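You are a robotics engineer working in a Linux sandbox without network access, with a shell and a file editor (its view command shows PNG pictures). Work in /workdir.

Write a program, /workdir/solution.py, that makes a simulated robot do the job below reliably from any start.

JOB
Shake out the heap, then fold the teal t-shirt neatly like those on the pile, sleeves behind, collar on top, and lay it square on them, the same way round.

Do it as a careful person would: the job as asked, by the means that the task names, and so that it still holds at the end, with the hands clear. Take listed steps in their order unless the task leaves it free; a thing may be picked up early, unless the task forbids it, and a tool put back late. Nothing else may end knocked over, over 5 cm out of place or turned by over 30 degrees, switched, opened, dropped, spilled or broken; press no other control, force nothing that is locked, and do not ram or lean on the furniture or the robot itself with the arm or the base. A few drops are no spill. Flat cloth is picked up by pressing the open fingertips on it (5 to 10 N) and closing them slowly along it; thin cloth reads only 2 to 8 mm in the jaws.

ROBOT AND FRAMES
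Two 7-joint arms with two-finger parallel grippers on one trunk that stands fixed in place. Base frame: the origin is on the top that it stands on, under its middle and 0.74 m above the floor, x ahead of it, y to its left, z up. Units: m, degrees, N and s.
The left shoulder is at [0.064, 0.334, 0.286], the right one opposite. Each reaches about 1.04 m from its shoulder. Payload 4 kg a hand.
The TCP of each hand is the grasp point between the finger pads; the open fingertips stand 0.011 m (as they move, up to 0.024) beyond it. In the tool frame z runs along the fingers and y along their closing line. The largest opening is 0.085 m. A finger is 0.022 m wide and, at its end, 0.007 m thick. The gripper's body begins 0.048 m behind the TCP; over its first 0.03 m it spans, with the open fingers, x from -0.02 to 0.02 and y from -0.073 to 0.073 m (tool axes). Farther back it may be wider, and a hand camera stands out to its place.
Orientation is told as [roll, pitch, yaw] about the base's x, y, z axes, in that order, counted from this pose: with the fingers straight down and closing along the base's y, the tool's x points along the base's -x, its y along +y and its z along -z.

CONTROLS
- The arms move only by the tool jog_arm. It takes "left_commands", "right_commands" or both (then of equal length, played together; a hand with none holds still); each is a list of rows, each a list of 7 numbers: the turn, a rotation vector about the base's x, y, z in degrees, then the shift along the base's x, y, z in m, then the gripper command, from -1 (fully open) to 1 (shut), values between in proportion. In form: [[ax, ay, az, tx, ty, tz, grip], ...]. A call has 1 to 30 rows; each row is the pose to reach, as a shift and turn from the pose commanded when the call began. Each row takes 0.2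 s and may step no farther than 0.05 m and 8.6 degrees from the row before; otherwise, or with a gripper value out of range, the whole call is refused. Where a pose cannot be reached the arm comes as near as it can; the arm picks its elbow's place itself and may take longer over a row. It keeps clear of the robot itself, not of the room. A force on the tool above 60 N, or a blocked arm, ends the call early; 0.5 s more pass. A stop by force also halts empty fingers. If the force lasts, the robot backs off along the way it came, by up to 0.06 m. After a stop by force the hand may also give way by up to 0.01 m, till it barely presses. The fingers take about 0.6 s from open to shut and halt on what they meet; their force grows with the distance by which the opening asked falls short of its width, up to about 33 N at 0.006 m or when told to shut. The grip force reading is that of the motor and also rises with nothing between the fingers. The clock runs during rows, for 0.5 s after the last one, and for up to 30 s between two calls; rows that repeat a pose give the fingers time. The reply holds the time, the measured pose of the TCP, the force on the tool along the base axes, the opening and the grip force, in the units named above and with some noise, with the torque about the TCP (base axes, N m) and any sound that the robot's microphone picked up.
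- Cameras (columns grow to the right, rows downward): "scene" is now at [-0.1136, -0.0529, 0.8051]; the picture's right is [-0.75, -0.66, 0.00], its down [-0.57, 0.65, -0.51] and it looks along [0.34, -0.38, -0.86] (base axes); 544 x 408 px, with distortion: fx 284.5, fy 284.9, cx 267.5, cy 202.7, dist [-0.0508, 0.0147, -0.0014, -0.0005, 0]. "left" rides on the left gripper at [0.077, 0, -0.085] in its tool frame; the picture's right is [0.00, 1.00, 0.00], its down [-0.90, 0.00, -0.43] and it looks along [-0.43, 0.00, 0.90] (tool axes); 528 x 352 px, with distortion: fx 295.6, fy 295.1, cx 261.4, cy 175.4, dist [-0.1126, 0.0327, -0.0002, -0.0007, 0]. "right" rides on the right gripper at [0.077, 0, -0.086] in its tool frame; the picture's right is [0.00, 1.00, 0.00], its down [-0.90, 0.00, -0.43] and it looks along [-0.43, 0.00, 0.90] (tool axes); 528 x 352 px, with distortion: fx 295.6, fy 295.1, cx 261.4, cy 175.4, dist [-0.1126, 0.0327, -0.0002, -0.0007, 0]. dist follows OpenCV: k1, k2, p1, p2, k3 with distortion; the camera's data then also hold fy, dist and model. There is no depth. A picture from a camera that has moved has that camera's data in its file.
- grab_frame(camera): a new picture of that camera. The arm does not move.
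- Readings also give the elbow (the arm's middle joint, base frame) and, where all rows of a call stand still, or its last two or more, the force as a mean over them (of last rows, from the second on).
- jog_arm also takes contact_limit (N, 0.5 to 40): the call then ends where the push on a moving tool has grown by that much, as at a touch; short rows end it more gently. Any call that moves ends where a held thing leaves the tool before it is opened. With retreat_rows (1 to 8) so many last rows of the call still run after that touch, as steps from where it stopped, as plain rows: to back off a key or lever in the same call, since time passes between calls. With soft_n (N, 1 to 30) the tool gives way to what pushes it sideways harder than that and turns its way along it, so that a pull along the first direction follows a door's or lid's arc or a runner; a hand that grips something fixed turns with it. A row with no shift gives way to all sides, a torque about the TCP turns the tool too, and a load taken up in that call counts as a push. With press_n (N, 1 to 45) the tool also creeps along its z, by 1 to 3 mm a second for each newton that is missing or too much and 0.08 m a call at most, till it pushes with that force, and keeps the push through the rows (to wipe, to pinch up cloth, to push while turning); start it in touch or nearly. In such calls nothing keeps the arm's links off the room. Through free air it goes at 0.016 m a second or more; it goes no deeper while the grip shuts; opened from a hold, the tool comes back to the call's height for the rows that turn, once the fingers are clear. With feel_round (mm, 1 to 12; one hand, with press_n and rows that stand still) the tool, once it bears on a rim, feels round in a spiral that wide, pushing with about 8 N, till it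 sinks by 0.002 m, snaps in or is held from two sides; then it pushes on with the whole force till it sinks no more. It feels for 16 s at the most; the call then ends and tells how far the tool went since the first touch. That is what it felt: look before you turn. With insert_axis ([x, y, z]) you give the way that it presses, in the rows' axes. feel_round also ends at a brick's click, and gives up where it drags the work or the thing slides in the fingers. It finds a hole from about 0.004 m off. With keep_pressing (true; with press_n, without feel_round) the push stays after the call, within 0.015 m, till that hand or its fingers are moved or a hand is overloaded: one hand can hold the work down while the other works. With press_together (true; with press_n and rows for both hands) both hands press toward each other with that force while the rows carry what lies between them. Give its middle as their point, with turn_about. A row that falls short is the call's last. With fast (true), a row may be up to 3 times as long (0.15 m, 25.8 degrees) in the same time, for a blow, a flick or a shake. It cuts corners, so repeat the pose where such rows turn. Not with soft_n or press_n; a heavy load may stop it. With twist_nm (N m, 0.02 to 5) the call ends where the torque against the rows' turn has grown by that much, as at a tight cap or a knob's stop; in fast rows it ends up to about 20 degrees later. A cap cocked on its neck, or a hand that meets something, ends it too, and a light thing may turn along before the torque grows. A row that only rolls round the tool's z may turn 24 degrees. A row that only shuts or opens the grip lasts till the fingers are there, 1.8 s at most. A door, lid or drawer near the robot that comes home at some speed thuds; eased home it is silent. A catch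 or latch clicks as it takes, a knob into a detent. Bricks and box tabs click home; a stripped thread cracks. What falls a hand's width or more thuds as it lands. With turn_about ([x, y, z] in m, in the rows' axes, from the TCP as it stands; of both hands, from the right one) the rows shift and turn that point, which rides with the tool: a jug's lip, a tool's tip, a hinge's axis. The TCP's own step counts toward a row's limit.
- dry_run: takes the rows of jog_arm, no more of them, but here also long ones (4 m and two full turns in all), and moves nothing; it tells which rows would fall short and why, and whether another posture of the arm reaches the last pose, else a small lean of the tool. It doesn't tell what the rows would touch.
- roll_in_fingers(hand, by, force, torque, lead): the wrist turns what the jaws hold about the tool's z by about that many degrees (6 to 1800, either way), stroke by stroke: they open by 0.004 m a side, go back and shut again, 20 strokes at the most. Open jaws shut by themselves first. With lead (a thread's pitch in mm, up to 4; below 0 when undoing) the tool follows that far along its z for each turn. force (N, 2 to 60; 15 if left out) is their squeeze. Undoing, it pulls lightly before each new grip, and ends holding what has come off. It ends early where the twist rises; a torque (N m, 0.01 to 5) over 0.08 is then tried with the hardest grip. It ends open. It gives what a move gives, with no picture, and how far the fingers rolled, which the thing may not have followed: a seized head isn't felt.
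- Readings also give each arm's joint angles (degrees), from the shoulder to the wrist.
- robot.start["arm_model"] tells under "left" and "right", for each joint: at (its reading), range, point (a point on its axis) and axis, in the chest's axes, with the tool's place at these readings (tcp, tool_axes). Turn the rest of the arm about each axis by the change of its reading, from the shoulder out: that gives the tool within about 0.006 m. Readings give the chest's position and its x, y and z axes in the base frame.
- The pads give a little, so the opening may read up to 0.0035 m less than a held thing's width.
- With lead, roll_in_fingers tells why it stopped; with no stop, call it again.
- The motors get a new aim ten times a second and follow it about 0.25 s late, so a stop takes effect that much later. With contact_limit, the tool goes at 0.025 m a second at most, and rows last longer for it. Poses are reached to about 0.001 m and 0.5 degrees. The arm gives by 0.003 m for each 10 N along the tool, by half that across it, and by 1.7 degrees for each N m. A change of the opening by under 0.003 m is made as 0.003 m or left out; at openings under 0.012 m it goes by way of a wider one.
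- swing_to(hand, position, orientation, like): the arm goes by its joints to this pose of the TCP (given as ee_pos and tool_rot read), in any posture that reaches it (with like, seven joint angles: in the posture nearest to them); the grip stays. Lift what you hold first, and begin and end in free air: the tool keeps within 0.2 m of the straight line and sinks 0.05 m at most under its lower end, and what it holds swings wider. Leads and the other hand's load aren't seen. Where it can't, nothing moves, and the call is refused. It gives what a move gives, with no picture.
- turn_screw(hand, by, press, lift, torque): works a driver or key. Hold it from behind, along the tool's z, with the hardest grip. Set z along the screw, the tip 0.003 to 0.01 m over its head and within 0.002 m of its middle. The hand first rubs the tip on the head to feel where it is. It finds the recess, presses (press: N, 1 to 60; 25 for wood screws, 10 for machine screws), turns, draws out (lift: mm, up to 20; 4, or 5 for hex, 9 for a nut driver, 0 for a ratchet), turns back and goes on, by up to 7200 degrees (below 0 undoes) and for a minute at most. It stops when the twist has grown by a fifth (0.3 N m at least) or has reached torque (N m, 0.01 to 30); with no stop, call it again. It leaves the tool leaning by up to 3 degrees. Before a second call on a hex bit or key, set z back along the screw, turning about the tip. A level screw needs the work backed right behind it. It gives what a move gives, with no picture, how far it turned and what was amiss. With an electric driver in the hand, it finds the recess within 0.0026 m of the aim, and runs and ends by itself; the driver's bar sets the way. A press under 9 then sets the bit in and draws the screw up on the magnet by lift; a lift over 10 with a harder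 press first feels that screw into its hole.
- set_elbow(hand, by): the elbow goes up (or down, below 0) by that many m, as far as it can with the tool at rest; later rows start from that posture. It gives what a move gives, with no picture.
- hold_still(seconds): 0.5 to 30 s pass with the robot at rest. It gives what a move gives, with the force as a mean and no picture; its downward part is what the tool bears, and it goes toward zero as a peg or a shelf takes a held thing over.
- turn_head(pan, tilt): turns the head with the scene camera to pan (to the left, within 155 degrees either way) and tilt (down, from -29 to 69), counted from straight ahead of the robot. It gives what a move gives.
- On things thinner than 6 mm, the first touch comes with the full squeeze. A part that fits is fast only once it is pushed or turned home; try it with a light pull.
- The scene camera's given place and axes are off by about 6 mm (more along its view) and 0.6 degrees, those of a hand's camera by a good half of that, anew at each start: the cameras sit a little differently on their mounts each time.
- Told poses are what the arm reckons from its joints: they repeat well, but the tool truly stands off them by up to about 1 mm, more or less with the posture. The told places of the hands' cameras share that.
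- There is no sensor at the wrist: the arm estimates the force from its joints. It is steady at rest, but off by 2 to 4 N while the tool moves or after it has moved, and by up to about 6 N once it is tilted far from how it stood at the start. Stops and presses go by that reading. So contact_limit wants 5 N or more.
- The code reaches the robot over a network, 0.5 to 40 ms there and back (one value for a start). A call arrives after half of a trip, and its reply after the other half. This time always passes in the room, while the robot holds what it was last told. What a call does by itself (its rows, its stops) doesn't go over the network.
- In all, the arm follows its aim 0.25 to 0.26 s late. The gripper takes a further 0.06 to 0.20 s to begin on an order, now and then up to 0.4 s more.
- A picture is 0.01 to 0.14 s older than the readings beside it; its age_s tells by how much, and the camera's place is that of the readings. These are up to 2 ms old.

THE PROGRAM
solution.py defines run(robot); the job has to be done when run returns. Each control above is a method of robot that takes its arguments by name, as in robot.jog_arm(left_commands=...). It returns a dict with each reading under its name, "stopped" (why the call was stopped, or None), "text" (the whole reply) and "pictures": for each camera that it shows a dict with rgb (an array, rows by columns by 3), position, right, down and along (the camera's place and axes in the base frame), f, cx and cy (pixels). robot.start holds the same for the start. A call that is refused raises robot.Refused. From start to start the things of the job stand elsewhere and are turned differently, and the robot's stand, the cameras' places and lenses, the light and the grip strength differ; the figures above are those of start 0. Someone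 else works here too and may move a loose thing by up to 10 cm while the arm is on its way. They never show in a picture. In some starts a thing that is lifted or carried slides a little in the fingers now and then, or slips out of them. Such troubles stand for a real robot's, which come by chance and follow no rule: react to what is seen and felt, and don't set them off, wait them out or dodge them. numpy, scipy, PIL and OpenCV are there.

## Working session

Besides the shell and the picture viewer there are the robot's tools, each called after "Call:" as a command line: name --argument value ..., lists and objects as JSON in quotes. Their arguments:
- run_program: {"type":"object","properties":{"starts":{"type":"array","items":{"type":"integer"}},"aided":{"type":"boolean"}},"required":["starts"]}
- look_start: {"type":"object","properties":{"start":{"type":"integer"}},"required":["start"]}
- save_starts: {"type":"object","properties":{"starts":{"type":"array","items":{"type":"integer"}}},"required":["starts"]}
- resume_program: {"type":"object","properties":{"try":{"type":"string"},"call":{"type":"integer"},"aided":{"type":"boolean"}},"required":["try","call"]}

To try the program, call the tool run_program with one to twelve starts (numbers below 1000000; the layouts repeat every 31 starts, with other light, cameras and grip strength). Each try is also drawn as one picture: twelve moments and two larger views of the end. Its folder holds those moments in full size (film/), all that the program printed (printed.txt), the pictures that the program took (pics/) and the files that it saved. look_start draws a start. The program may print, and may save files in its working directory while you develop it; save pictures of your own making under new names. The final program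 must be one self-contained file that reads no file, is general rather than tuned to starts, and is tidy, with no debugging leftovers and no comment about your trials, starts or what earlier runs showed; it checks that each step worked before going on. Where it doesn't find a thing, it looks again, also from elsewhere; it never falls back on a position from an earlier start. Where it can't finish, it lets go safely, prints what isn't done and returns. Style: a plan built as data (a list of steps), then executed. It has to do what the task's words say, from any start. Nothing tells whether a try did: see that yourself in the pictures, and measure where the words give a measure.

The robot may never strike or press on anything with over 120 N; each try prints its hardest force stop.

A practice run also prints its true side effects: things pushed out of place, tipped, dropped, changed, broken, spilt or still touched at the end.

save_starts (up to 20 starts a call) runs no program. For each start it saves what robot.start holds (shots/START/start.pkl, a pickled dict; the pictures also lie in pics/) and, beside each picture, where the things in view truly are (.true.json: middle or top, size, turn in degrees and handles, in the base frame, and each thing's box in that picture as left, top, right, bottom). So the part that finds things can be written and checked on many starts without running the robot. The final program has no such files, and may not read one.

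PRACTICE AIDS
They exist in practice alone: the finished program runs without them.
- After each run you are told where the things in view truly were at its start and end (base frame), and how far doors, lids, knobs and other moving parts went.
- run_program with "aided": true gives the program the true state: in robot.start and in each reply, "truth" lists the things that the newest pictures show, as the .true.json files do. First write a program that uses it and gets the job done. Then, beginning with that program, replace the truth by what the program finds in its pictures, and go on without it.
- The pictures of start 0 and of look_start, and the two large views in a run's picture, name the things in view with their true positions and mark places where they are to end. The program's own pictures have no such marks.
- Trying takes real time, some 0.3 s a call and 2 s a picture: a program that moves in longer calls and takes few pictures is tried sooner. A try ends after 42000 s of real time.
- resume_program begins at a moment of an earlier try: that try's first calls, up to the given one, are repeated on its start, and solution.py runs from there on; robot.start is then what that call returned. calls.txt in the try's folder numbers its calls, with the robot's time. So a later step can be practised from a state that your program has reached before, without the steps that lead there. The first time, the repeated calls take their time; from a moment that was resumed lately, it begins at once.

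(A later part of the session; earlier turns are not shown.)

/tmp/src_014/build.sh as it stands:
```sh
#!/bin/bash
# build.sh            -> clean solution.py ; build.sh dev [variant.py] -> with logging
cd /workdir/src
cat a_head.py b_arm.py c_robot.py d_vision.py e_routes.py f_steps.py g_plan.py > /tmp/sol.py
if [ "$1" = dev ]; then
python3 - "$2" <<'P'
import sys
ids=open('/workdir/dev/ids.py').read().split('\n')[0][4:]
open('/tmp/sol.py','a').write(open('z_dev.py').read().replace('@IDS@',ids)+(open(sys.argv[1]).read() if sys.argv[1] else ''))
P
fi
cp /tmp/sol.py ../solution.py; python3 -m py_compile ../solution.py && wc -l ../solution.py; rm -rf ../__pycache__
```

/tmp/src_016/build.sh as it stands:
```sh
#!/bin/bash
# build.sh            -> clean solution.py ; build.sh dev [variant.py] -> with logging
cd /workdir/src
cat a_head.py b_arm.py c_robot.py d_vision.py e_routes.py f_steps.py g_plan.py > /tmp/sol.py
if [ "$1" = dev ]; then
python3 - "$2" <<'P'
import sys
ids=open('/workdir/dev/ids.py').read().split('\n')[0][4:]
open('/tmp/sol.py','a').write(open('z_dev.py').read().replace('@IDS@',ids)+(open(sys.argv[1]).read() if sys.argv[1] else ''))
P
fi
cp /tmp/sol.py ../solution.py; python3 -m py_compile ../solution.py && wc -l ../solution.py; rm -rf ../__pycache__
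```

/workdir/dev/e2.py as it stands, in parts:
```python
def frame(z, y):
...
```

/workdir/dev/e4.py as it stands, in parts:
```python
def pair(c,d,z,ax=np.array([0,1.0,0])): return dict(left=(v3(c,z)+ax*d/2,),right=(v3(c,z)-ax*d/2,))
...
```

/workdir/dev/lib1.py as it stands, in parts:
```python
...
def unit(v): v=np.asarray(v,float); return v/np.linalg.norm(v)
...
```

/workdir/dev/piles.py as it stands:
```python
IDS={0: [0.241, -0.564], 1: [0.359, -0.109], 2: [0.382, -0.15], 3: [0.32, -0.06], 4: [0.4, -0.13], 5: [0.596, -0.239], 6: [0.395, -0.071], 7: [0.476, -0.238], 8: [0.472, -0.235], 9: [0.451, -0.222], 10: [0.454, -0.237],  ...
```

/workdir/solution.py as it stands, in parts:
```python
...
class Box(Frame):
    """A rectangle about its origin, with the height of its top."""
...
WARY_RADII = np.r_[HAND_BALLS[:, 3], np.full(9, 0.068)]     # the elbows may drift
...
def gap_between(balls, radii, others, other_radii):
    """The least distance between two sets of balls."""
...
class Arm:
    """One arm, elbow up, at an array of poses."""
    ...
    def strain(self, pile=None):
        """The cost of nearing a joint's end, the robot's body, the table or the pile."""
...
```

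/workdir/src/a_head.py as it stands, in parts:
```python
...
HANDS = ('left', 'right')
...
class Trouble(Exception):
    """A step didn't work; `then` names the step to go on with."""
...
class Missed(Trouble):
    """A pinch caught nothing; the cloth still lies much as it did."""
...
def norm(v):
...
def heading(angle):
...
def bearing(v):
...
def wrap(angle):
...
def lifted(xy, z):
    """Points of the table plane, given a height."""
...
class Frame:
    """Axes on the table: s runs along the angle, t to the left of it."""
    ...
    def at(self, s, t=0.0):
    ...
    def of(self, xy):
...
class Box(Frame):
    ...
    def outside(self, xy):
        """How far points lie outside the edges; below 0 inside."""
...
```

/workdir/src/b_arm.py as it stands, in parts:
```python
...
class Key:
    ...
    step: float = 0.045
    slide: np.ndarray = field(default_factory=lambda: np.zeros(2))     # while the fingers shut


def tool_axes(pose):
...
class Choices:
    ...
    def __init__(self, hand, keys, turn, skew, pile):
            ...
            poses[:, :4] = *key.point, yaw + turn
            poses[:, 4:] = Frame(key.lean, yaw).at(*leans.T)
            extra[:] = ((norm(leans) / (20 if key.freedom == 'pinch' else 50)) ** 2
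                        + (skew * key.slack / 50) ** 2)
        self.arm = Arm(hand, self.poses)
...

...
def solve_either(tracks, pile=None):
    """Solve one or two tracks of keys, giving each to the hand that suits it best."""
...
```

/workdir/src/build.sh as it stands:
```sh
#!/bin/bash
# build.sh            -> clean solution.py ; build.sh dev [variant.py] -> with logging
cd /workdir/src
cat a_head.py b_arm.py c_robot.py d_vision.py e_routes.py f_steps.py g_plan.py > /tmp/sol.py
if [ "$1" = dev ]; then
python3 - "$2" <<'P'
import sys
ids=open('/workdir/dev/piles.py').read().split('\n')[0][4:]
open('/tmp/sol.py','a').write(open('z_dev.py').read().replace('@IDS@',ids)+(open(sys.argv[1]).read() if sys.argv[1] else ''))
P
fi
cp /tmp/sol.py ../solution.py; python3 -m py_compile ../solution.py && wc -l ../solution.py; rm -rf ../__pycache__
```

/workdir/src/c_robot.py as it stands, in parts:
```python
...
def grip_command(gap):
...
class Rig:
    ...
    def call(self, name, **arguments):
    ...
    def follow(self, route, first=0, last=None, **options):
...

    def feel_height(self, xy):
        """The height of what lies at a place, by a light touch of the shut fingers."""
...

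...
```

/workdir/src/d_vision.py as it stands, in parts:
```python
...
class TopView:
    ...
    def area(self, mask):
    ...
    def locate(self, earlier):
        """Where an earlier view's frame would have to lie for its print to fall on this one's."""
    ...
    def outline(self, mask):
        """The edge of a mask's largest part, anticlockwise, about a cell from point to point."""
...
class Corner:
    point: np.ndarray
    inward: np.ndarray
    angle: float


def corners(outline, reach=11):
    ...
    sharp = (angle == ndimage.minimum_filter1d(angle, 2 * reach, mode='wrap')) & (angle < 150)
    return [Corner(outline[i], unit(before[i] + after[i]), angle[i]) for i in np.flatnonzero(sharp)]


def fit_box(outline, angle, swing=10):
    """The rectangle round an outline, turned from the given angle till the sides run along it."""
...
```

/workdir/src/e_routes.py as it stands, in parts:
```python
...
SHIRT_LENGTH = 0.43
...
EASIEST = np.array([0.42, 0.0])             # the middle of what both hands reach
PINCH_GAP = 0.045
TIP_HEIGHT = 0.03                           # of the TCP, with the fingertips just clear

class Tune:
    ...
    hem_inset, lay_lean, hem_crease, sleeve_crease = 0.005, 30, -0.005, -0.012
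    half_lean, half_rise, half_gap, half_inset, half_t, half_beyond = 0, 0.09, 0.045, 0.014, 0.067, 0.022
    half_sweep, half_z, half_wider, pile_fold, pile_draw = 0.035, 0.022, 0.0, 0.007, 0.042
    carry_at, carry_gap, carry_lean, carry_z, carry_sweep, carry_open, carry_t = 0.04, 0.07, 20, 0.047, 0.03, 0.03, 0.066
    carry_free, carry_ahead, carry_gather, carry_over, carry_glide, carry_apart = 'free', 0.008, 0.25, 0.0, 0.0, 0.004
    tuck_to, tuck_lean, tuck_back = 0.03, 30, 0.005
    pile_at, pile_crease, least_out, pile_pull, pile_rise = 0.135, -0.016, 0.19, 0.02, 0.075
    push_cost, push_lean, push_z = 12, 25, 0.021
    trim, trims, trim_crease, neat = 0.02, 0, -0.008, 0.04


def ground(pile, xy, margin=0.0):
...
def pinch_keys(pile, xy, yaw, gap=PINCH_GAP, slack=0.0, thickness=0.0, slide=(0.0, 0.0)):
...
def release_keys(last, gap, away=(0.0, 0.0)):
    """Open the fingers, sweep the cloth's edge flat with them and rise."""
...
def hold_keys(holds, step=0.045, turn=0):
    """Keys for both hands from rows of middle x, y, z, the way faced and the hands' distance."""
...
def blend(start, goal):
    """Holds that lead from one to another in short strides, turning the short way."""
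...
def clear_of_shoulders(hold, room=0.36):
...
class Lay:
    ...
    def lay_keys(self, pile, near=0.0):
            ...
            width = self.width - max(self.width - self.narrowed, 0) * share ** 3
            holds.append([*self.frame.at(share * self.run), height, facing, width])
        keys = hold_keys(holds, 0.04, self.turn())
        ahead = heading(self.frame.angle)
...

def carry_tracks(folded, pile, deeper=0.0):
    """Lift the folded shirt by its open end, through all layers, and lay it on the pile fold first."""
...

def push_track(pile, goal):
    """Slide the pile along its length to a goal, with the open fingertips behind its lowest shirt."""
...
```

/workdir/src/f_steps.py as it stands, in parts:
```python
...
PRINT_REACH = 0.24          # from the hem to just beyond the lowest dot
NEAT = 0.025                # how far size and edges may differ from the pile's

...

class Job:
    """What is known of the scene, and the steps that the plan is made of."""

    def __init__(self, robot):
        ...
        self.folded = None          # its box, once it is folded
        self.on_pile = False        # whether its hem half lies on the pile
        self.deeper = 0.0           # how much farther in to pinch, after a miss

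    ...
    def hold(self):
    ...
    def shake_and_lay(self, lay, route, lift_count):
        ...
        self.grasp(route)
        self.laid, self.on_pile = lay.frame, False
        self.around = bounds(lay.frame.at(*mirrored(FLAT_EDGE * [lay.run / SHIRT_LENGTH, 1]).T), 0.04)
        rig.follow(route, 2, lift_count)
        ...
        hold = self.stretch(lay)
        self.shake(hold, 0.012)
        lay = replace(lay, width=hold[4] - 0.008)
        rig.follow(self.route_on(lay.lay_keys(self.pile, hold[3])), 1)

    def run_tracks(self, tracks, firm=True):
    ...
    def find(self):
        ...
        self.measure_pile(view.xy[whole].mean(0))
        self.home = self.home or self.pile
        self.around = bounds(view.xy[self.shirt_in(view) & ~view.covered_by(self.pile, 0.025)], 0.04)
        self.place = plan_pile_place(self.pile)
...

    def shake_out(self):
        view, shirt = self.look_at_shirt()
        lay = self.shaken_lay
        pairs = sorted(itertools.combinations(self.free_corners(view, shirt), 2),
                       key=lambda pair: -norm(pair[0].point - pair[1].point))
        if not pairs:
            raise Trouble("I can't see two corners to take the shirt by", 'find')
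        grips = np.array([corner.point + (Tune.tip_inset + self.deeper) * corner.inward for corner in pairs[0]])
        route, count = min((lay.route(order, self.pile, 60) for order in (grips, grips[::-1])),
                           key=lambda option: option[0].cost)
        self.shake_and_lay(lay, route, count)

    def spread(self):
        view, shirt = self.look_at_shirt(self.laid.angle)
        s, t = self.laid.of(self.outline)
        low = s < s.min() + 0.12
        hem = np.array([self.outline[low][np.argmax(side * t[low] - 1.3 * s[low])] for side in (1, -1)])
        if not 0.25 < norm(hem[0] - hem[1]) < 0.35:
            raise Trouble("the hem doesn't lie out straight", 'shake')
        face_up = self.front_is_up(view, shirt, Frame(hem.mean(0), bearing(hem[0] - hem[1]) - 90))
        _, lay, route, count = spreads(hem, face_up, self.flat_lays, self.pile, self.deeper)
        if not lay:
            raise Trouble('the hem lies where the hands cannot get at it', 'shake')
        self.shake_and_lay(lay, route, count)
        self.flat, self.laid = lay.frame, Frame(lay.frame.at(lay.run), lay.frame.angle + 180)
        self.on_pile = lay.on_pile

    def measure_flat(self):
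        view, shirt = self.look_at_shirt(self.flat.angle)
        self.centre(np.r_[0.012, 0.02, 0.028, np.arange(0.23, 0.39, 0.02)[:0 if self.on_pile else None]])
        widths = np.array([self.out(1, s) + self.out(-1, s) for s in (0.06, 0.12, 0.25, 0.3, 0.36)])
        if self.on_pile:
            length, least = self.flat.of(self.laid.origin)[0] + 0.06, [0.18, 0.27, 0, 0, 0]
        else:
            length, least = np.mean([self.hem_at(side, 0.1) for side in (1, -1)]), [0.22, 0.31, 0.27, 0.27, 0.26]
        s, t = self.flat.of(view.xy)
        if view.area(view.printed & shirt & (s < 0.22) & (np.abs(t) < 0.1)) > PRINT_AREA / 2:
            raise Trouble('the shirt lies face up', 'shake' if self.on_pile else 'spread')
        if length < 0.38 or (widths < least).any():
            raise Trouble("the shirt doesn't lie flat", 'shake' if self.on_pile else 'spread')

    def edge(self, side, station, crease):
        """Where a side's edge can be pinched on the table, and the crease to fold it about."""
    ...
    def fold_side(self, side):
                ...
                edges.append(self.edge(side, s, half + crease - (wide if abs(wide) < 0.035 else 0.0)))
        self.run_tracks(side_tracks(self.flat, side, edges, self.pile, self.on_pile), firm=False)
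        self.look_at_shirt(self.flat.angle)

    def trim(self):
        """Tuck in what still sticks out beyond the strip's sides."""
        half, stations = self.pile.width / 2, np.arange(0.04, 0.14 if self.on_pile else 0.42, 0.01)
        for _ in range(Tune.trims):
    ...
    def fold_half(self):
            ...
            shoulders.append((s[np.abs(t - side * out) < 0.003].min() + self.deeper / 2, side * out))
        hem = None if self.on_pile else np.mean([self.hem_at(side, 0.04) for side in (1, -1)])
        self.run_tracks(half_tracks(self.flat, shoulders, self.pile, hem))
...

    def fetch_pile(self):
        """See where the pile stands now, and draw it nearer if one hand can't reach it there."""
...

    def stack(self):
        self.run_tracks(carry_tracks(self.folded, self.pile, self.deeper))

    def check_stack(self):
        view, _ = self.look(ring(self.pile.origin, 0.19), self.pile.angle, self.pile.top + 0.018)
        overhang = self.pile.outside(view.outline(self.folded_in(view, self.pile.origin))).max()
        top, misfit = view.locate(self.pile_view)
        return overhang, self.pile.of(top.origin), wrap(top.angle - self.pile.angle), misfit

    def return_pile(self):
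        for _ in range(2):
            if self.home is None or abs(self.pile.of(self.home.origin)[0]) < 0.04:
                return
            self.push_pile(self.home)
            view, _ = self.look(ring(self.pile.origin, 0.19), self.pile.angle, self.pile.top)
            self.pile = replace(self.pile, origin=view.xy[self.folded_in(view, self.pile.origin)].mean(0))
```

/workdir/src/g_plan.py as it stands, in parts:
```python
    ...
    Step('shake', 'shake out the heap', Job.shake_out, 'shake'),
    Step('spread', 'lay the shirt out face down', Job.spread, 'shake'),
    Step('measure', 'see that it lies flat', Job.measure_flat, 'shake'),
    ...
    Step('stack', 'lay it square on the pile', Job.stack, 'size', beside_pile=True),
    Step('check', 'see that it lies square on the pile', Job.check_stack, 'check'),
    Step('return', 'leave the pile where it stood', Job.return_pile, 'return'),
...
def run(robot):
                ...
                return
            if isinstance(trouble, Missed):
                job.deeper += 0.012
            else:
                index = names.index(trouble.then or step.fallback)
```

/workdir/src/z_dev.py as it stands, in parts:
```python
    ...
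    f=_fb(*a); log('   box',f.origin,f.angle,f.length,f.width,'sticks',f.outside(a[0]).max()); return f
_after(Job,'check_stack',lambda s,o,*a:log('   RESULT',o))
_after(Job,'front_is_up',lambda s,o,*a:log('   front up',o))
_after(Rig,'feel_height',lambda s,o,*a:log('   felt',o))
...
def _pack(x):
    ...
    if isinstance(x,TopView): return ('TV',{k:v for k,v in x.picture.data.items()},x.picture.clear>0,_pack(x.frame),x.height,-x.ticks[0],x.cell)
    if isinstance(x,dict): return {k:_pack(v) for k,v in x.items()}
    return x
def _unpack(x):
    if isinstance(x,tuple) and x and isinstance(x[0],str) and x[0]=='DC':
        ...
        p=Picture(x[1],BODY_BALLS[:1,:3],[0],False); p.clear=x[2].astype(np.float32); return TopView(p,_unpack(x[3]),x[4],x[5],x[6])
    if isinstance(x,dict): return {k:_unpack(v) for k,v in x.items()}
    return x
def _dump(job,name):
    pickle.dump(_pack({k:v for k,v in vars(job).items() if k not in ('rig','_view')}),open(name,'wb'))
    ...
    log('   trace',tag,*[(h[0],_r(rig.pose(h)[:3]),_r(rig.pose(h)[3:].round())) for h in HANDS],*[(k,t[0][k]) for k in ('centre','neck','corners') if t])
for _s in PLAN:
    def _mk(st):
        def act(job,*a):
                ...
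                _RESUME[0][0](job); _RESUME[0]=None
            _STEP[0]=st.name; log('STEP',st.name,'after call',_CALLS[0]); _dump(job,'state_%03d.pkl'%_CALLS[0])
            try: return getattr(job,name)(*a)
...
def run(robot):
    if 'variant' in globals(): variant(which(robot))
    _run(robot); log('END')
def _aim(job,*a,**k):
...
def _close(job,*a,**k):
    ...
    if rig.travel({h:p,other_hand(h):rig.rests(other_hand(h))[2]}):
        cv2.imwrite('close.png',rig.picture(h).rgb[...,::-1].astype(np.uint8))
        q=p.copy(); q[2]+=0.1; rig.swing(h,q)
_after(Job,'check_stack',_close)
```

View /workdir/pics/v.png

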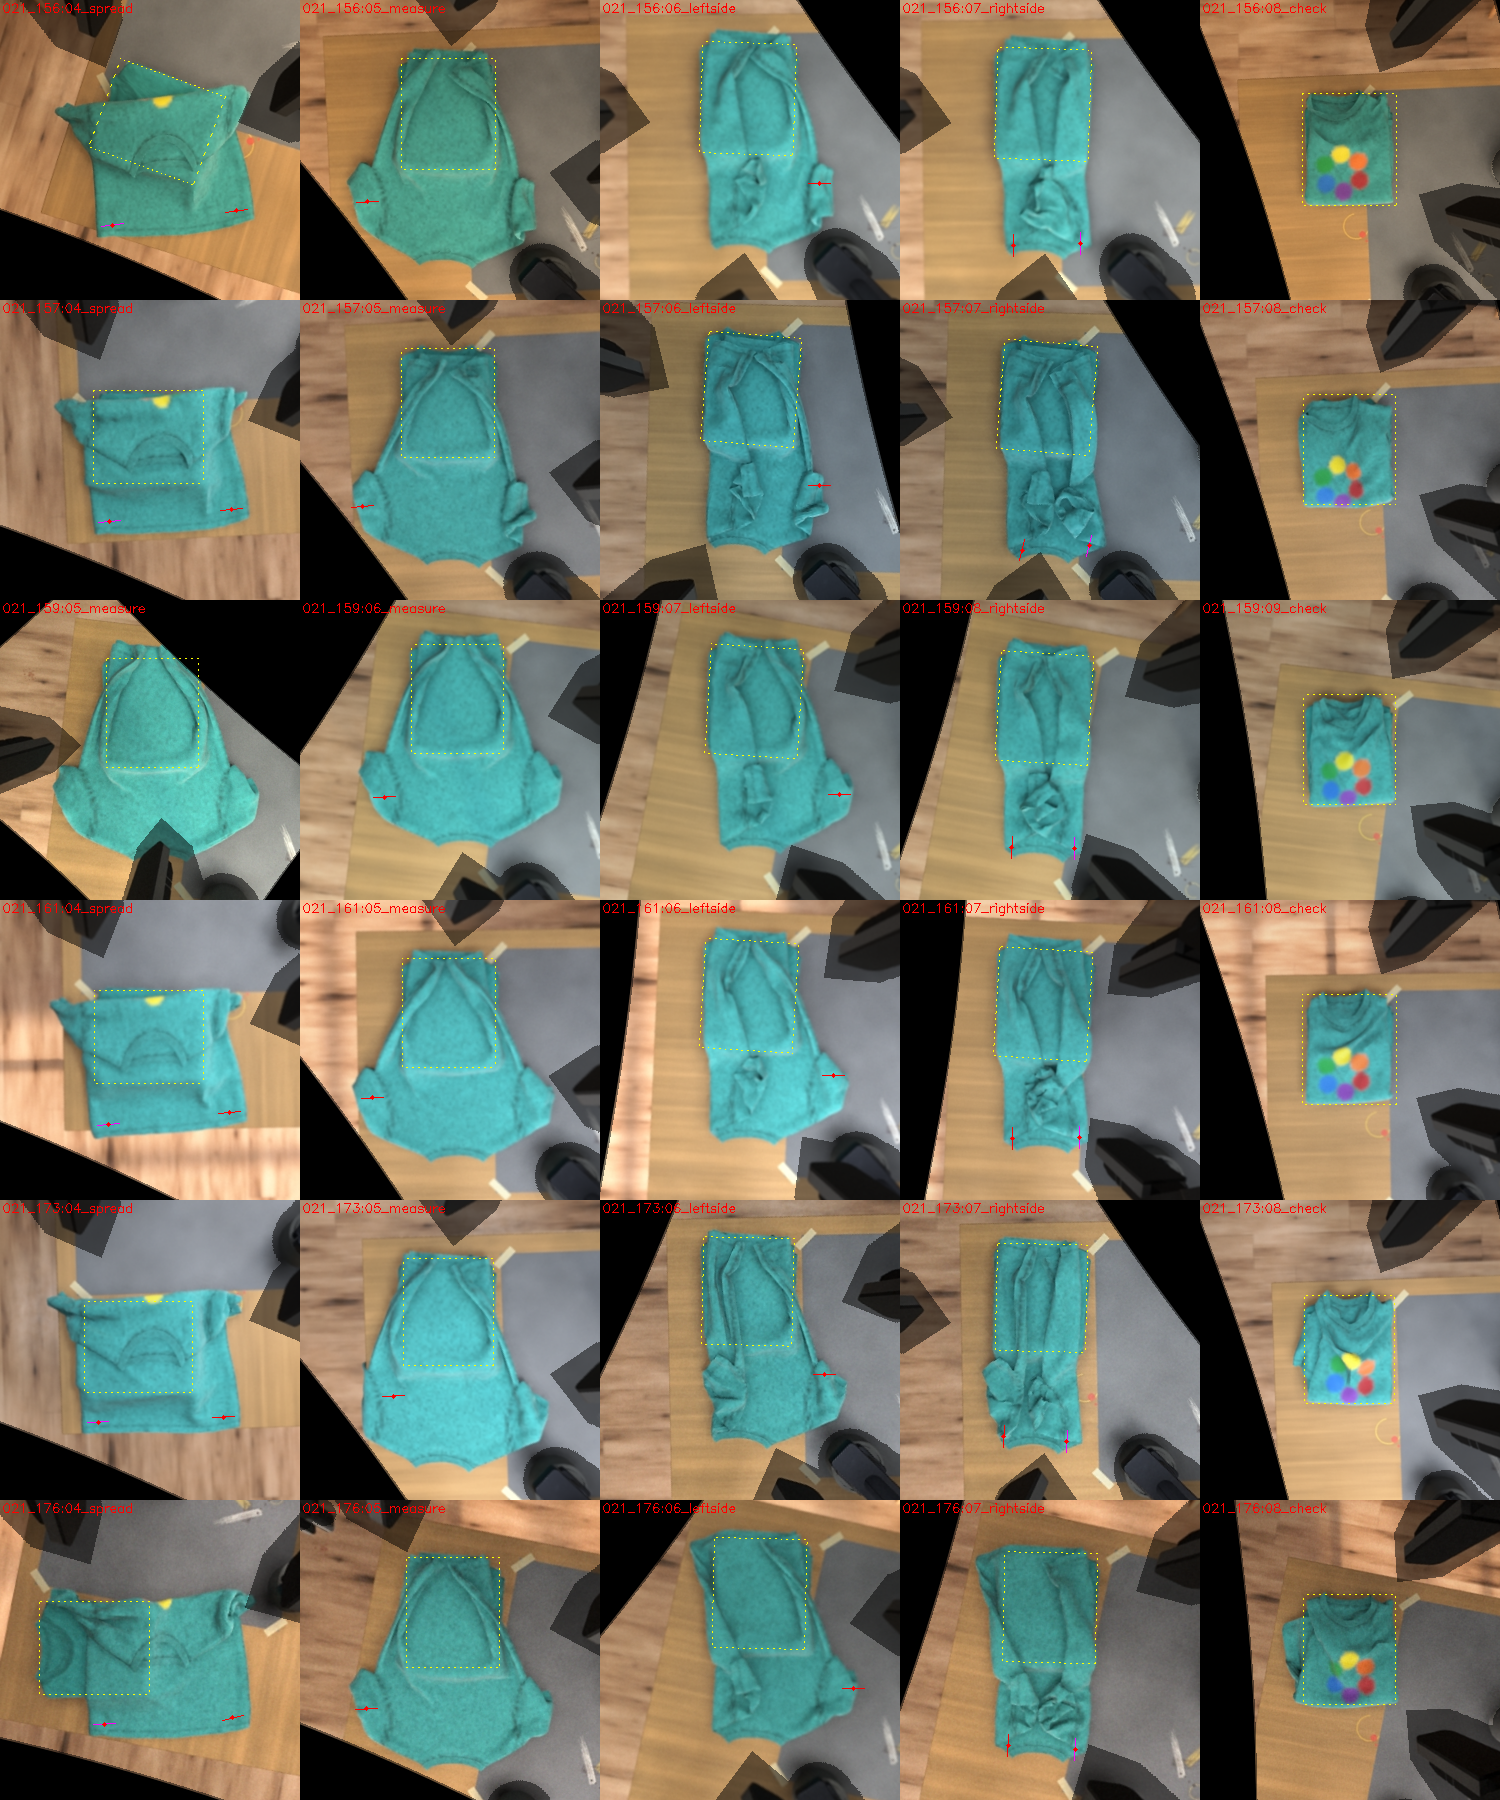

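```bash
cd /workdir/src; mkdir -p ../old/ctx9 && cp *.py ../old/ctx9/; python3 - <<'P'
import re
def sub(f,old,new,n=1):
    s=open(f).read(); assert s.count(old)>=1,(f,old); open(f,'w').write(s.replace(old,new) if n==0 else s.replace(old,new,n))
# ---- arm: stiff bundle
sub('b_arm.py',"""    slide: np.ndarray = field(default_factory=lambda: np.zeros(2))     # while the fingers shut
""","""    slide: np.ndarray = field(default_factory=lambda: np.zeros(2))     # while the fingers shut
    stiff: float = 0.0      # how far beyond the fingertips the held cloth follows their lean
""")
sub('b_arm.py',"""            poses[:, 4:] = Frame(key.lean, yaw).at(*leans.T)
""","""            poses[:, 4:] = Frame(key.lean, yaw).at(*leans.T)
            poses[:, :2] += key.stiff * np.sin(np.radians(poses[:, 4:] - key.lean))
""")
# ---- routes
s=open('e_routes.py').read()
a=s.index('def carry_tracks'); b=s.index('def push_track')
s=s[:a]+'''def carry_tracks(folded, pile, strip=SHIRT_LENGTH + 0.01):
    """Lift the folded shirt by its open end, through all layers, and lay it on the pile fold first."""
    fold, apart = -folded.length / 2, 2 * Tune.carry_t + Tune.carry_apart
    hem = fold + strip - folded.length - HALF_FOLD_TAKES
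    grip = hem - Tune.carry_bite
    gap = Tune.carry_gap or float(np.clip(folded.length / 2 - 0.003 - grip, 0.045, 0.08))
    hang = grip - fold
    top = hang + pile.top + 0.06
    holds = [np.array([*folded.at(fold + share * hang), z + ground(pile, folded.origin), folded.angle, apart])
             for share, z in ((0.85, 0.55 * hang), (0.35, hang + 0.01))]
    holds.append(np.array([*folded.at(fold + 0.25 * hang), top, folded.angle, apart]))
    across = blend(holds[-1], [*pile.at(fold + 0.008), top, pile.angle, apart])
    holds += [clear_of_shoulders(hold) for hold in across[:-1]] + across[-1:]
    for share, up in Tune.carry_way:
        z = pile.top + 0.047 + up * (hang - 0.035)
        holds.append([*pile.at(fold + share * (hang + Tune.carry_ahead)), z, holds[-1][3], apart])
    holds[-1][2] = pile.top + Tune.carry_z
    tracks, ahead = [], heading(pile.angle)
    for track, side in zip(hold_keys(holds, 0.03).values(), (1, -1)):
        keys = pinch_keys(pile, folded.at(grip + gap / 2, side * Tune.carry_t), folded.angle + 90, gap,
                          thickness=0.012, slide=-gap / 2 * heading(folded.angle))
        for key, share in zip(track[-6:], (0, 0, 0, 0.4, 0.8, 1)):
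            key.lean, key.stiff = share * Tune.carry_lean * ahead, 0.02
        track[-1].freedom = Tune.carry_free
        last = replace(track[-1], point=track[-1].point + lifted(Tune.carry_glide * ahead, 0.0), step=0.01 if Tune.carry_glide else 0.03)
        release = release_keys(last, Tune.carry_open, Tune.carry_sweep * ahead)
        release[-1].step = 0.03
        tracks.append(keys + track + release)
    return tracks


'''+s[b:]
s=s.replace("""    carry_at, carry_gap, carry_lean, carry_z, carry_sweep, carry_open, carry_t = 0.04, 0.07, 20, 0.047, 0.03, 0.03, 0.066
    carry_free, carry_ahead, carry_gather, carry_over, carry_glide, carry_apart = 'free', 0.008, 0.25, 0.0, 0.0, 0.004
""","""    carry_bite, carry_gap, carry_lean, carry_z, carry_sweep, carry_open, carry_t = 0.033, 0, 20, 0.047, 0.03, 0.03, 0.066
    carry_free, carry_ahead, carry_glide, carry_apart, carry_press = 'free', 0.006, 0.0, 0.004, 0
    carry_way = (0.04, 1.0), (0.35, 0.86), (0.72, 0.55), (0.95, 0.2), (1.0, 0.0)
""")
s=s.replace("pile_at, pile_crease, least_out, pile_pull, pile_rise = 0.135, -0.016,","pile_at, pile_crease, least_out, pile_pull, pile_rise = 0.125, -0.015,")
s=s.replace("0, 0.09, 0.045, 0.014, 0.067, 0.022","0, 0.09, 0.045, 0.014, 0.067, 0.025")
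s=s.replace("trim, trims, trim_crease, neat = 0.02, 0, -0.008, 0.04","trim, trims, trim_crease, neat = 0.016, 2, -0.008, 0.024")
s=s.replace("""PINCH_GAP = 0.045
""","""HALF_FOLD_TAKES = 0.033                     # of the shirt's length
PINCH_GAP = 0.045
""")
s=s.replace("""            holds.append([*self.frame.at(share * self.run), height, facing, width])
""","""            holds.append([*self.frame.at(min(share * max(self.run, self.drop - 0.02), self.run)),
                          height, facing, width])
""")
open('e_routes.py','w').write(s)
# ---- steps
f='f_steps.py'
sub(f,"""        self.on_pile = False        # whether its hem half lies on the pile
""","""        self.strip = None           # its length before it was folded in half
        self.handles = None         # two points to take it by, should it have to be shaken anew
        self.on_pile = False        # whether its hem half lies on the pile
""")
sub(f,"""        self.laid, self.on_pile = lay.frame, False
""","""        self.laid, self.on_pile, self.handles = lay.frame, False, None
""")
sub(f,"""        self.shake(hold, 0.012)
        lay = replace(lay, width=hold[4] - 0.008)
        rig.follow(self.route_on(lay.lay_keys(self.pile, hold[3])), 1)
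""","""        for _ in range(1 if hold[4] > 0.25 else Tune.more_shakes):
            self.shake(hold, 0.012)
        lay = replace(lay, width=hold[4] - 0.008)
        rig.follow(self.route_on(lay.lay_keys(self.pile, hold[3])), 1)
        return hold[4]
""")
sub('e_routes.py',"    push_cost, push_lean, push_z = 12, 25, 0.021\n","    push_cost, push_lean, push_z, more_shakes = 12, 25, 0.021, 2\n")
s=open(f).read()
a=s.index('    def shake_out'); b=s.index('    def edge(self')
s=s[:a]+'''    def shake_out(self):
        view, shirt = self.look_at_shirt()
        lay, grips = self.shaken_lay, self.handles
        if grips is None or self.deeper > 0.03:
            pairs = sorted(itertools.combinations(self.free_corners(view, shirt), 2),
                           key=lambda pair: -norm(pair[0].point - pair[1].point))
            if not pairs:
                raise Trouble("I can't see two corners to take the shirt by", 'find')
            grips = pairs[0]
        grips = np.array([corner.point + (Tune.tip_inset + self.deeper % 0.036) * corner.inward for corner in grips])
        if self.handles and norm(grips[0] - grips[1]) < 0.2:
            lay = replace(lay, drop=SHIRT_LENGTH - 0.01, width=norm(grips[0] - grips[1]))
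        route, count = min((lay.route(order, self.pile, 60) for order in (grips, grips[::-1])),
                           key=lambda option: option[0].cost)
        self.shake_and_lay(lay, route, count)

    def spread(self):
        view, shirt = self.look_at_shirt(self.laid.angle)
        s, t = self.laid.of(self.outline)
        low = s < s.min() + 0.12
        hem = np.array([self.outline[low][np.argmax(side * t[low] - 1.3 * s[low])] for side in (1, -1)])
        if not 0.15 < norm(hem[0] - hem[1]) < 0.37:
            raise Trouble("the hem doesn't lie out straight", 'shake')
        face_up = self.front_is_up(view, shirt, Frame(hem.mean(0), bearing(hem[0] - hem[1]) - 90))
        _, lay, route, count = spreads(hem, face_up, self.flat_lays, self.pile, self.deeper)
        if not lay:
            raise Trouble('the hem lies where the hands cannot get at it', 'shake')
        self.taut = self.shake_and_lay(lay, route, count) / lay.width
        self.flat, self.laid = lay.frame, Frame(lay.frame.at(lay.run), lay.frame.angle + 180)
        self.on_pile = lay.on_pile

    def measure_flat(self):
        view, shirt = self.look_at_shirt(self.flat.angle)
        s, t = self.flat.of(self.outline)
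        self.handles = [Corner(self.outline[np.argmax(side * t - 0.5 * s - (s > s.min() + 0.2))],
                               heading(self.flat.angle - 70 * side)) for side in (1, -1)]
        self.centre(np.r_[0.012, 0.02, 0.028, np.arange(0.23, 0.39, 0.02)[:0 if self.on_pile else None]])
        widths = np.array([self.out(1, s) + self.out(-1, s) for s in (0.06, 0.12, 0.25, 0.3, 0.36)])
        if self.on_pile:
            length, least = self.flat.of(self.laid.origin)[0] + 0.06, [0.18, 0.27, 0, 0, 0]
        else:
            length, least = np.mean([self.hem_at(side, 0.1) for side in (1, -1)]), [0.22, 0.31, 0.27, 0.27, 0.26]
        if length < 0.38 or (widths < least).any() or abs(self.taut - 1) > 0.15:
            raise Trouble("the shirt doesn't lie flat", 'shake')
        s, t = self.flat.of(view.xy)
        if view.area(view.printed & shirt & (s < 0.22) & (np.abs(t) < 0.1)) > PRINT_AREA / 2:
            raise Trouble('the shirt lies face up', 'shake' if self.on_pile else 'spread')

'''+s[b:]
open(f,'w').write(s)
sub(f,"""        self.strip = None """,'''        self.taut = None            # how much of a hem's width it was last held by
        self.strip = None ''')
sub('d_vision.py',"""    inward: np.ndarray
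    angle: float
""","""    inward: np.ndarray
""")
sub('d_vision.py',"unit(before[i] + after[i]), angle[i])","unit(before[i] + after[i]))")
sub(f,'''class Job:
''','''def neck_points(frame, s):
    """Where to take a shirt by its collar, which lies at s and points along the frame."""
    return [Corner(frame.at(s + 0.008, t), -heading(frame.angle)) for t in (0.064, -0.064)]


class Job:
''')
sub(f,"""        self.run_tracks(side_tracks(self.flat, side, edges, self.pile, self.on_pile), firm=False)
        self.look_at_shirt(self.flat.angle)
""","""        self.run_tracks(side_tracks(self.flat, side, edges, self.pile, self.on_pile), firm=False)
        self.handles = neck_points(Frame(self.flat.origin, self.flat.angle + 180), -0.01)
        self.look_at_shirt(self.flat.angle)
""")
sub(f,"0.14 if self.on_pile else 0.42, 0.01)","0.16 if self.on_pile else 0.42, 0.01)")
s=open(f).read()
a=s.index('        hem = None if self.on_pile else np.mean'); b=s.index('    def fetch_pile')
s=s[:a]+'''        self.strip = None if self.on_pile else np.mean([self.hem_at(side, 0.04) for side in (1, -1)])
        self.run_tracks(half_tracks(self.flat, shoulders, self.pile, self.strip))
        self.around = ring(self.pile.origin if self.on_pile else self.flat.at(FOLDED_AT), 0.17)
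        self.handles = None

    def measure_folded(self):
        view, _ = self.look_at_shirt(self.flat.angle, 0.018)
        whole = self.folded_in(view, self.flat.at(FOLDED_AT))
        self.folded = fit_box(view.outline(whole), self.flat.angle)
        self.handles = neck_points(self.folded, self.folded.length / 2)
        if max(abs(self.folded.length - self.pile.length), abs(self.folded.width - self.pile.width)) > Tune.neat:
            raise Trouble("it hasn't come out the size of those on the pile", 'shake')

'''+s[b:]
a=s.index('    def stack'); b=s.index('    def return_pile')
s=s[:a]+'''    def stack(self):
        route = solve_either(carry_tracks(self.folded, self.pile, self.strip - self.deeper), self.pile)
        self.grasp(route, firm=False)
        if not self.deeper and min(self.rig.state[hand + '_width'] for hand in HANDS) < ALL_LAYERS:
            raise Missed('a hand caught only the upper layers')
        if Tune.carry_press:
            self.rig.follow(route, 2, -3)
            self.rig.unpinch(route, Tune.carry_press)
            self.rig.follow(route, -1)
        else:
            self.rig.follow(route, 2)

    def check_stack(self):
        pile = self.pile
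        self.around, self.on_pile = ring(pile.origin, 0.19), True
        self.handles = neck_points(pile, pile.length / 2)
        view, _ = self.look(self.around, pile.angle, pile.top + 0.018)
        overhang = pile.outside(view.outline(self.folded_in(view, pile.origin))).max()
        top, misfit = view.locate(self.pile_view)
        along, aside = pile.of(top.origin)
        self.result = overhang, (along, aside), wrap(top.angle - pile.angle), misfit
        faults = {'something sticks out': overhang / 0.017,
                  "it lies off the pile's edges": max(abs(along - 0.005), abs(aside)) / 0.023,
                  'it lies askew': abs(wrap(top.angle - pile.angle)) / 10,
                  "it isn't smooth": misfit / 0.25}
        worst = max(faults, key=faults.get)
        if faults[worst] > 1:
            raise Trouble(worst, 'shake')

'''+s[b:]
s=s.replace("NEAT = 0.025 ","ALL_LAYERS = 0.0045         # the least that a pinch through both halves reads\nNEAT = 0.025 ")
open(f,'w').write(s)
sub('c_robot.py','''    def feel_height''','''    def unpinch(self, route, press):
        """Press what the hands hold down and open them, so that the fingertips draw it flat."""
        commands = {}
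        for hand, keys in route.keys.items():
            glide, gap = keys[-3].point - keys[-4].point, keys[-3].gap
            shares = [0, 0, 0, 0.25, 0.4, 0.55, 0.7, 0.85, 1, 1]
            commands[hand + '_commands'] = [[0, 0, 0, *(share * glide).tolist(), grip_command(share * gap)]
                                            for share in shares]
            self.gap[hand] = gap
        self.call('jog_arm', **commands, press_n=press)

    def feel_height''')
sub('g_plan.py',"""    Step('spread',""","""    Step('room', 'have the pile where it stood', Job.return_pile, 'spread'),
    Step('spread',""")
sub('g_plan.py',"Job.check_stack, 'check')","Job.check_stack, 'shake')")
# ---- dev
sub('z_dev.py',"_after(Job,'check_stack',lambda s,o,*a:log('   RESULT',o))\n","_after(Rig,'unpinch',lambda s,o,*a:log('   unpinched',_hands(s)))\n")
sub('z_dev.py',"_after(Job,'check_stack',_close)\n",'''_cs=Job.check_stack; _FORCE=[0]
def _cs2(job):
    job.result=None
    try: _cs(job)
    finally:
        log('   RESULT',job.result)
        if _CLOSE[0]: _close(job)
    if _FORCE[0]: _FORCE[0]-=1; raise Trouble('forced','shake')
Job.check_stack=_cs2; _CLOSE=[True]
''')
sub('z_dev.py',"cv2.imwrite('close.png',","cv2.imwrite('close%02d.png'%_N[0],")
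P
grep -h "taut" ../runs/02[01]*/log.txt | awk '{print $4}' | sort | tr '\n' ' '; python3 - <<'P'
exec(open('/workdir/dev/piles.py').read().split('\n')[0]); print({k:v for k,v in IDS.items()})
P
```

```text
0.279 0.28 0.281 0.282 0.283 0.283 0.284 0.288 0.288 0.289 0.29 0.291 0.292 0.293 0.296 0.296 0.297 0.298 0.299 0.303 0.303 0.304 0.305 0.308 0.406 0.409 0.409 0.414 0.414 0.415 0.416 0.417 0.42 0.422 0.428 0.428 0.429 0.43 0.43 0.431 0.432 0.433 0.435 0.436 0.436 0.437 0.443 0.476 {0: [0.241, -0.564], 1: [0.359, -0.109], 2: [0.382, -0.15], 3: [0.32, -0.06], 4: [0.4, -0.13], 5: [0.596, -0.239], 6: [0.395, -0.071], 7: [0.476, -0.238], 8: [0.472, -0.235], 9: [0.451, -0.222], 10: [0.454, -0.237], 11: [0.322, -0.145], 12: [0.519, -0.213], 13: [0.578, -0.238], 14: [0.476, 0.387], 15: [0.26, -0.516], 16: [0.372, -0.097], 17: [0.503, -0.241], 18: [0.385, -0.098], 19: [0.223, -0.47], 20: [0.424, -0.227], 21: [0.397, -0.119], 22: [0.459, -0.221], 23: [0.478, -0.233], 24: [0.483, -0.236], 25: [0.485, -0.232], 26: [0.349, -0.104], 27: [0.538, -0.21], 28: [0.286, -0.557], 29: [0.217, -0.526], 30: [0.332, -0.432]}
```

```bash
cd /workdir/src; cat > ../dev/ed.py <<'E'
def sub(f,old,new):
    f='/workdir/src/'+f; s=open(f).read(); assert s.count(old)==1,(f,s.count(old),old); open(f,'w').write(s.replace(old,new))
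def between(f,a,b,new):
    f='/workdir/src/'+f; s=open(f).read(); i=s.index(a); j=s.index(b,i) if b else len(s); open(f,'w').write(s[:i]+new+s[j:])
E
PYTHONPATH=../dev python3 - <<'P'
from ed import *
sub('f_steps.py',"self.deeper > 0.03:","self.deeper > 0.02:")
sub('f_steps.py',"self.deeper % 0.036","self.deeper")
sub('f_steps.py',"abs(self.taut - 1) > 0.15","abs(self.taut - 1) > 0.11")
sub('f_steps.py',"        self.home = self.home or self.pile\n","        self.home, self.handles = self.home or self.pile, None\n")
sub('g_plan.py',"""            if isinstance(trouble, Missed):
                job.deeper += 0.012
            else:
                index = names.index(trouble.then or step.fallback)
""","""            if isinstance(trouble, Missed) and job.deeper < 0.03:
                job.deeper += 0.012
            else:
                index, job.deeper = names.index(trouble.then or step.fallback), 0.0
""")
sub('z_dev.py',"            _STEP[0]=st.name; log(","            if job.rig.state['time_s']>_CAP[0] and st.name not in ('check','return','clear'): raise _Over()\n            _STEP[0]=st.name; log(")
sub('z_dev.py',"for _s in PLAN:\n","class _Over(Exception): pass\n_CAP=[1e9]\nfor _s in PLAN:\n")
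sub('z_dev.py',"    _run(robot); log('END')","    try: _run(robot)\n    except _Over: log('TIME CAP')\n    log('END')")
P
cat > v10.py <<'E'
_REV=dict(carry_bite=0.054,carry_gap=0.04,carry_lean=0,carry_way=((0.04,1),(0.35,0.86),(0.72,0.55),(0.97,0.22),(0.86,0)),carry_z=0.042,carry_glide=0.045,carry_open=0.055,carry_sweep=0.0,carry_free='pinch',carry_press=4)
_S=dict(carry_lean=-35,carry_z=0.036,carry_open=0.045,carry_glide=0.02,carry_sweep=0.04,carry_ahead=-0.003)
_V={20:_REV,9:_REV,22:_REV,10:_REV,23:_S,24:_S,27:_S}
def variant(s):
    d=_V.get(s,{})
    for k,x in d.items(): setattr(Tune,k,x)
    log('variant',s,d)
MOST_SETBACKS=4; _FORCE[0]=1; _CAP[0]=640
E
./build.sh dev v10.py; OMP_NUM_THREADS=1 OPENBLAS_NUM_THREADS=1 timeout 550 python3 t_mock.py 5 13 17 0 28 20 9 22 10 23 24 27 | cut -c1-220; grep -h " lays " /tmp/mock/{20,9,22,10}/log.txt | sed 's/.*place//'
```

```text
1831 ../solution.py
5 t  routes 0.0 2.5 8.2 
     gError: Can't pickle <class 'Corner'>: attribute lookup Corner on builtins failed
13 t  routes 0.0 1.6 8.0 
     gError: Can't pickle <class 'Corner'>: attribute lookup Corner on builtins failed
17 t  routes 0.0 1.4 7.6 
     gError: Can't pickle <class 'Corner'>: attribute lookup Corner on builtins failed
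0 t  routes 0.0 10.6 11.6 
     gError: Can't pickle <class 'Corner'>: attribute lookup Corner on builtins failed
28 t  routes 0.0 12.4 2.6 
     gError: Can't pickle <class 'Corner'>: attribute lookup Corner on builtins failed
20 t  routes 0.0 1.6 5.1 
     gError: Can't pickle <class 'Corner'>: attribute lookup Corner on builtins failed
9 t  routes 0.0 2.1 5.5 
     gError: Can't pickle <class 'Corner'>: attribute lookup Corner on builtins failed
22 t  routes 0.0 2.1 11.9 
      MOCK strain l,r,crowd ([57.3, 0.0, 0.0], 4, 17, 'spread', 'span 0.23 bend 33 twist 47 rad 0.22 body 0.042 own 0.067 low 0.081') 
     gError: Can't pickle <class 'Corner'>: attribute lookup Corner on builtins failed
10 t  routes 0.0 1.3 8.0 
     gError: Can't pickle <class 'Corner'>: attribute lookup Corner on builtins failed
23 t  routes 0.0 1.9 7.4 
     gError: Can't pickle <class 'Corner'>: attribute lookup Corner on builtins failed
24 t  routes 0.0 2.2 8.1 
     gError: Can't pickle <class 'Corner'>: attribute lookup Corner on builtins failed
27 t  routes 0.0 2.5 6.5 
     gError: Can't pickle <class 'Corner'>: attribute lookup Corner on builtins failed
 [0.385, 0.022]
 [0.385, 0.021]
 [0.418, 0.078]
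 [0.454, -0.236]
```

```bash
cd /workdir/src; PYTHONPATH=../dev python3 - <<'P'
from ed import *
sub('z_dev.py',"    if isinstance(x,dict): return {k:_pack(v) for k,v in x.items()}\n","    if isinstance(x,dict): return {k:_pack(v) for k,v in x.items()}\n    if isinstance(x,list): return [_pack(v) for v in x]\n")
sub('z_dev.py',"    if isinstance(x,dict): return {k:_unpack(v) for k,v in x.items()}\n","    if isinstance(x,dict): return {k:_unpack(v) for k,v in x.items()}\n    if isinstance(x,list): return [_unpack(v) for v in x]\n")
P
./build.sh dev v10.py; cat > /tmp/q.py <<'E'
import os; os.chdir('/tmp'); exec(open('/workdir/solution.py').read())
variant(20)
for x in (0.42,0.46,0.5,0.55,0.6):
  for y in (-0.23,-0.13,-0.03):
    p=Box(np.array([x,y]),-88,0.22,0.184,0.04)
    r=solve_either([t[-8:] for t in carry_tracks(p,p)],p)
    F=Frame(np.zeros(2),p.angle)
    A={h:Arm(h,q[-4]) for h,q in r.poses.items()}
    print(x,y,round(r.cost,1),[(h[0],round(wrap(q[-4,3]-p.angle)),np.round(F.of(q[-4,4:])).tolist(),round(float(A[h].strain(p)),1),round(float(A[h].span),2),round(float(A[h].twist))) for h,q in r.poses.items()],'gap',gap_between(A['left'].balls,WARY_RADII,A['right'].balls,WARY_RADII).round(3))
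E
python3 /tmp/q.py
```

```text
1833 ../solution.py
0.42 -0.23 21.7 [('r', 90, [0.0, 6.0], 0.0, 0.49, -9), ('l', 60, [-6.0, -10.0], 0.0, 0.59, 38)] gap 0.032
0.42 -0.13 9.1 [('l', 90, [0.0, 0.0], 0.0, 0.64, 49), ('r', -90, [-0.0, -12.0], 0.6, 0.3, 142)] gap 0.053
0.42 -0.03 3.9 [('r', 90, [0.0, 6.0], 0.0, 0.56, -30), ('l', -90, [-0.0, -12.0], 0.0, 0.45, -119)] gap 0.058
0.46 -0.23 12.0 [('r', 90, [0.0, 6.0], 0.0, 0.52, -9), ('l', 60, [-9.0, -16.0], 0.0, 0.58, 36)] gap 0.043
0.46 -0.13 12.5 [('l', 90, [0.0, 0.0], 0.0, 0.67, 47), ('r', -90, [-0.0, -12.0], 0.8, 0.33, 147)] gap 0.043
0.46 -0.03 4.9 [('r', 90, [0.0, 0.0], 0.0, 0.56, -30), ('l', -90, [-0.0, -18.0], 0.0, 0.45, -120)] gap 0.059
0.5 -0.23 11.9 [('r', 90, [0.0, 6.0], 0.0, 0.56, -8), ('l', 60, [-9.0, -16.0], 0.0, 0.6, 33)] gap 0.044
0.5 -0.13 8.2 [('r', 90, [0.0, 6.0], 0.0, 0.59, -18), ('l', 75, [-5.0, -17.0], 0.0, 0.53, 45)] gap 0.039
0.5 -0.03 6.9 [('r', 90, [0.0, 0.0], 0.0, 0.6, -28), ('l', -90, [-0.0, -18.0], 0.1, 0.47, -125)] gap 0.048
0.55 -0.23 11.9 [('r', 90, [0.0, 6.0], 0.0, 0.61, -7), ('l', 60, [-9.0, -16.0], 0.0, 0.62, 29)] gap 0.041
0.55 -0.13 9.2 [('r', 90, [0.0, 6.0], 0.0, 0.63, -16), ('l', 75, [-5.0, -17.0], 0.0, 0.56, 40)] gap 0.039
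0.55 -0.03 11.1 [('r', 90, [0.0, 0.0], 0.0, 0.64, -26), ('l', -90, [-0.0, -18.0], 0.2, 0.5, -129)] gap 0.034
0.6 -0.23 14.3 [('r', 105, [0.0, 0.0], 0.0, 0.62, 8), ('l', 60, [-12.0, -21.0], 0.0, 0.62, 25)] gap 0.042
0.6 -0.13 13.0 [('r', 90, [0.0, 0.0], 0.0, 0.65, -16), ('l', 60, [-9.0, -16.0], 0.0, 0.57, 19)] gap 0.029
0.6 -0.03 19.4 [('l', 75, [-2.0, -6.0], 0.2, 0.68, 19), ('r', 90, [-0.0, -24.0], 0.0, 0.44, -36)] gap 0.024
```

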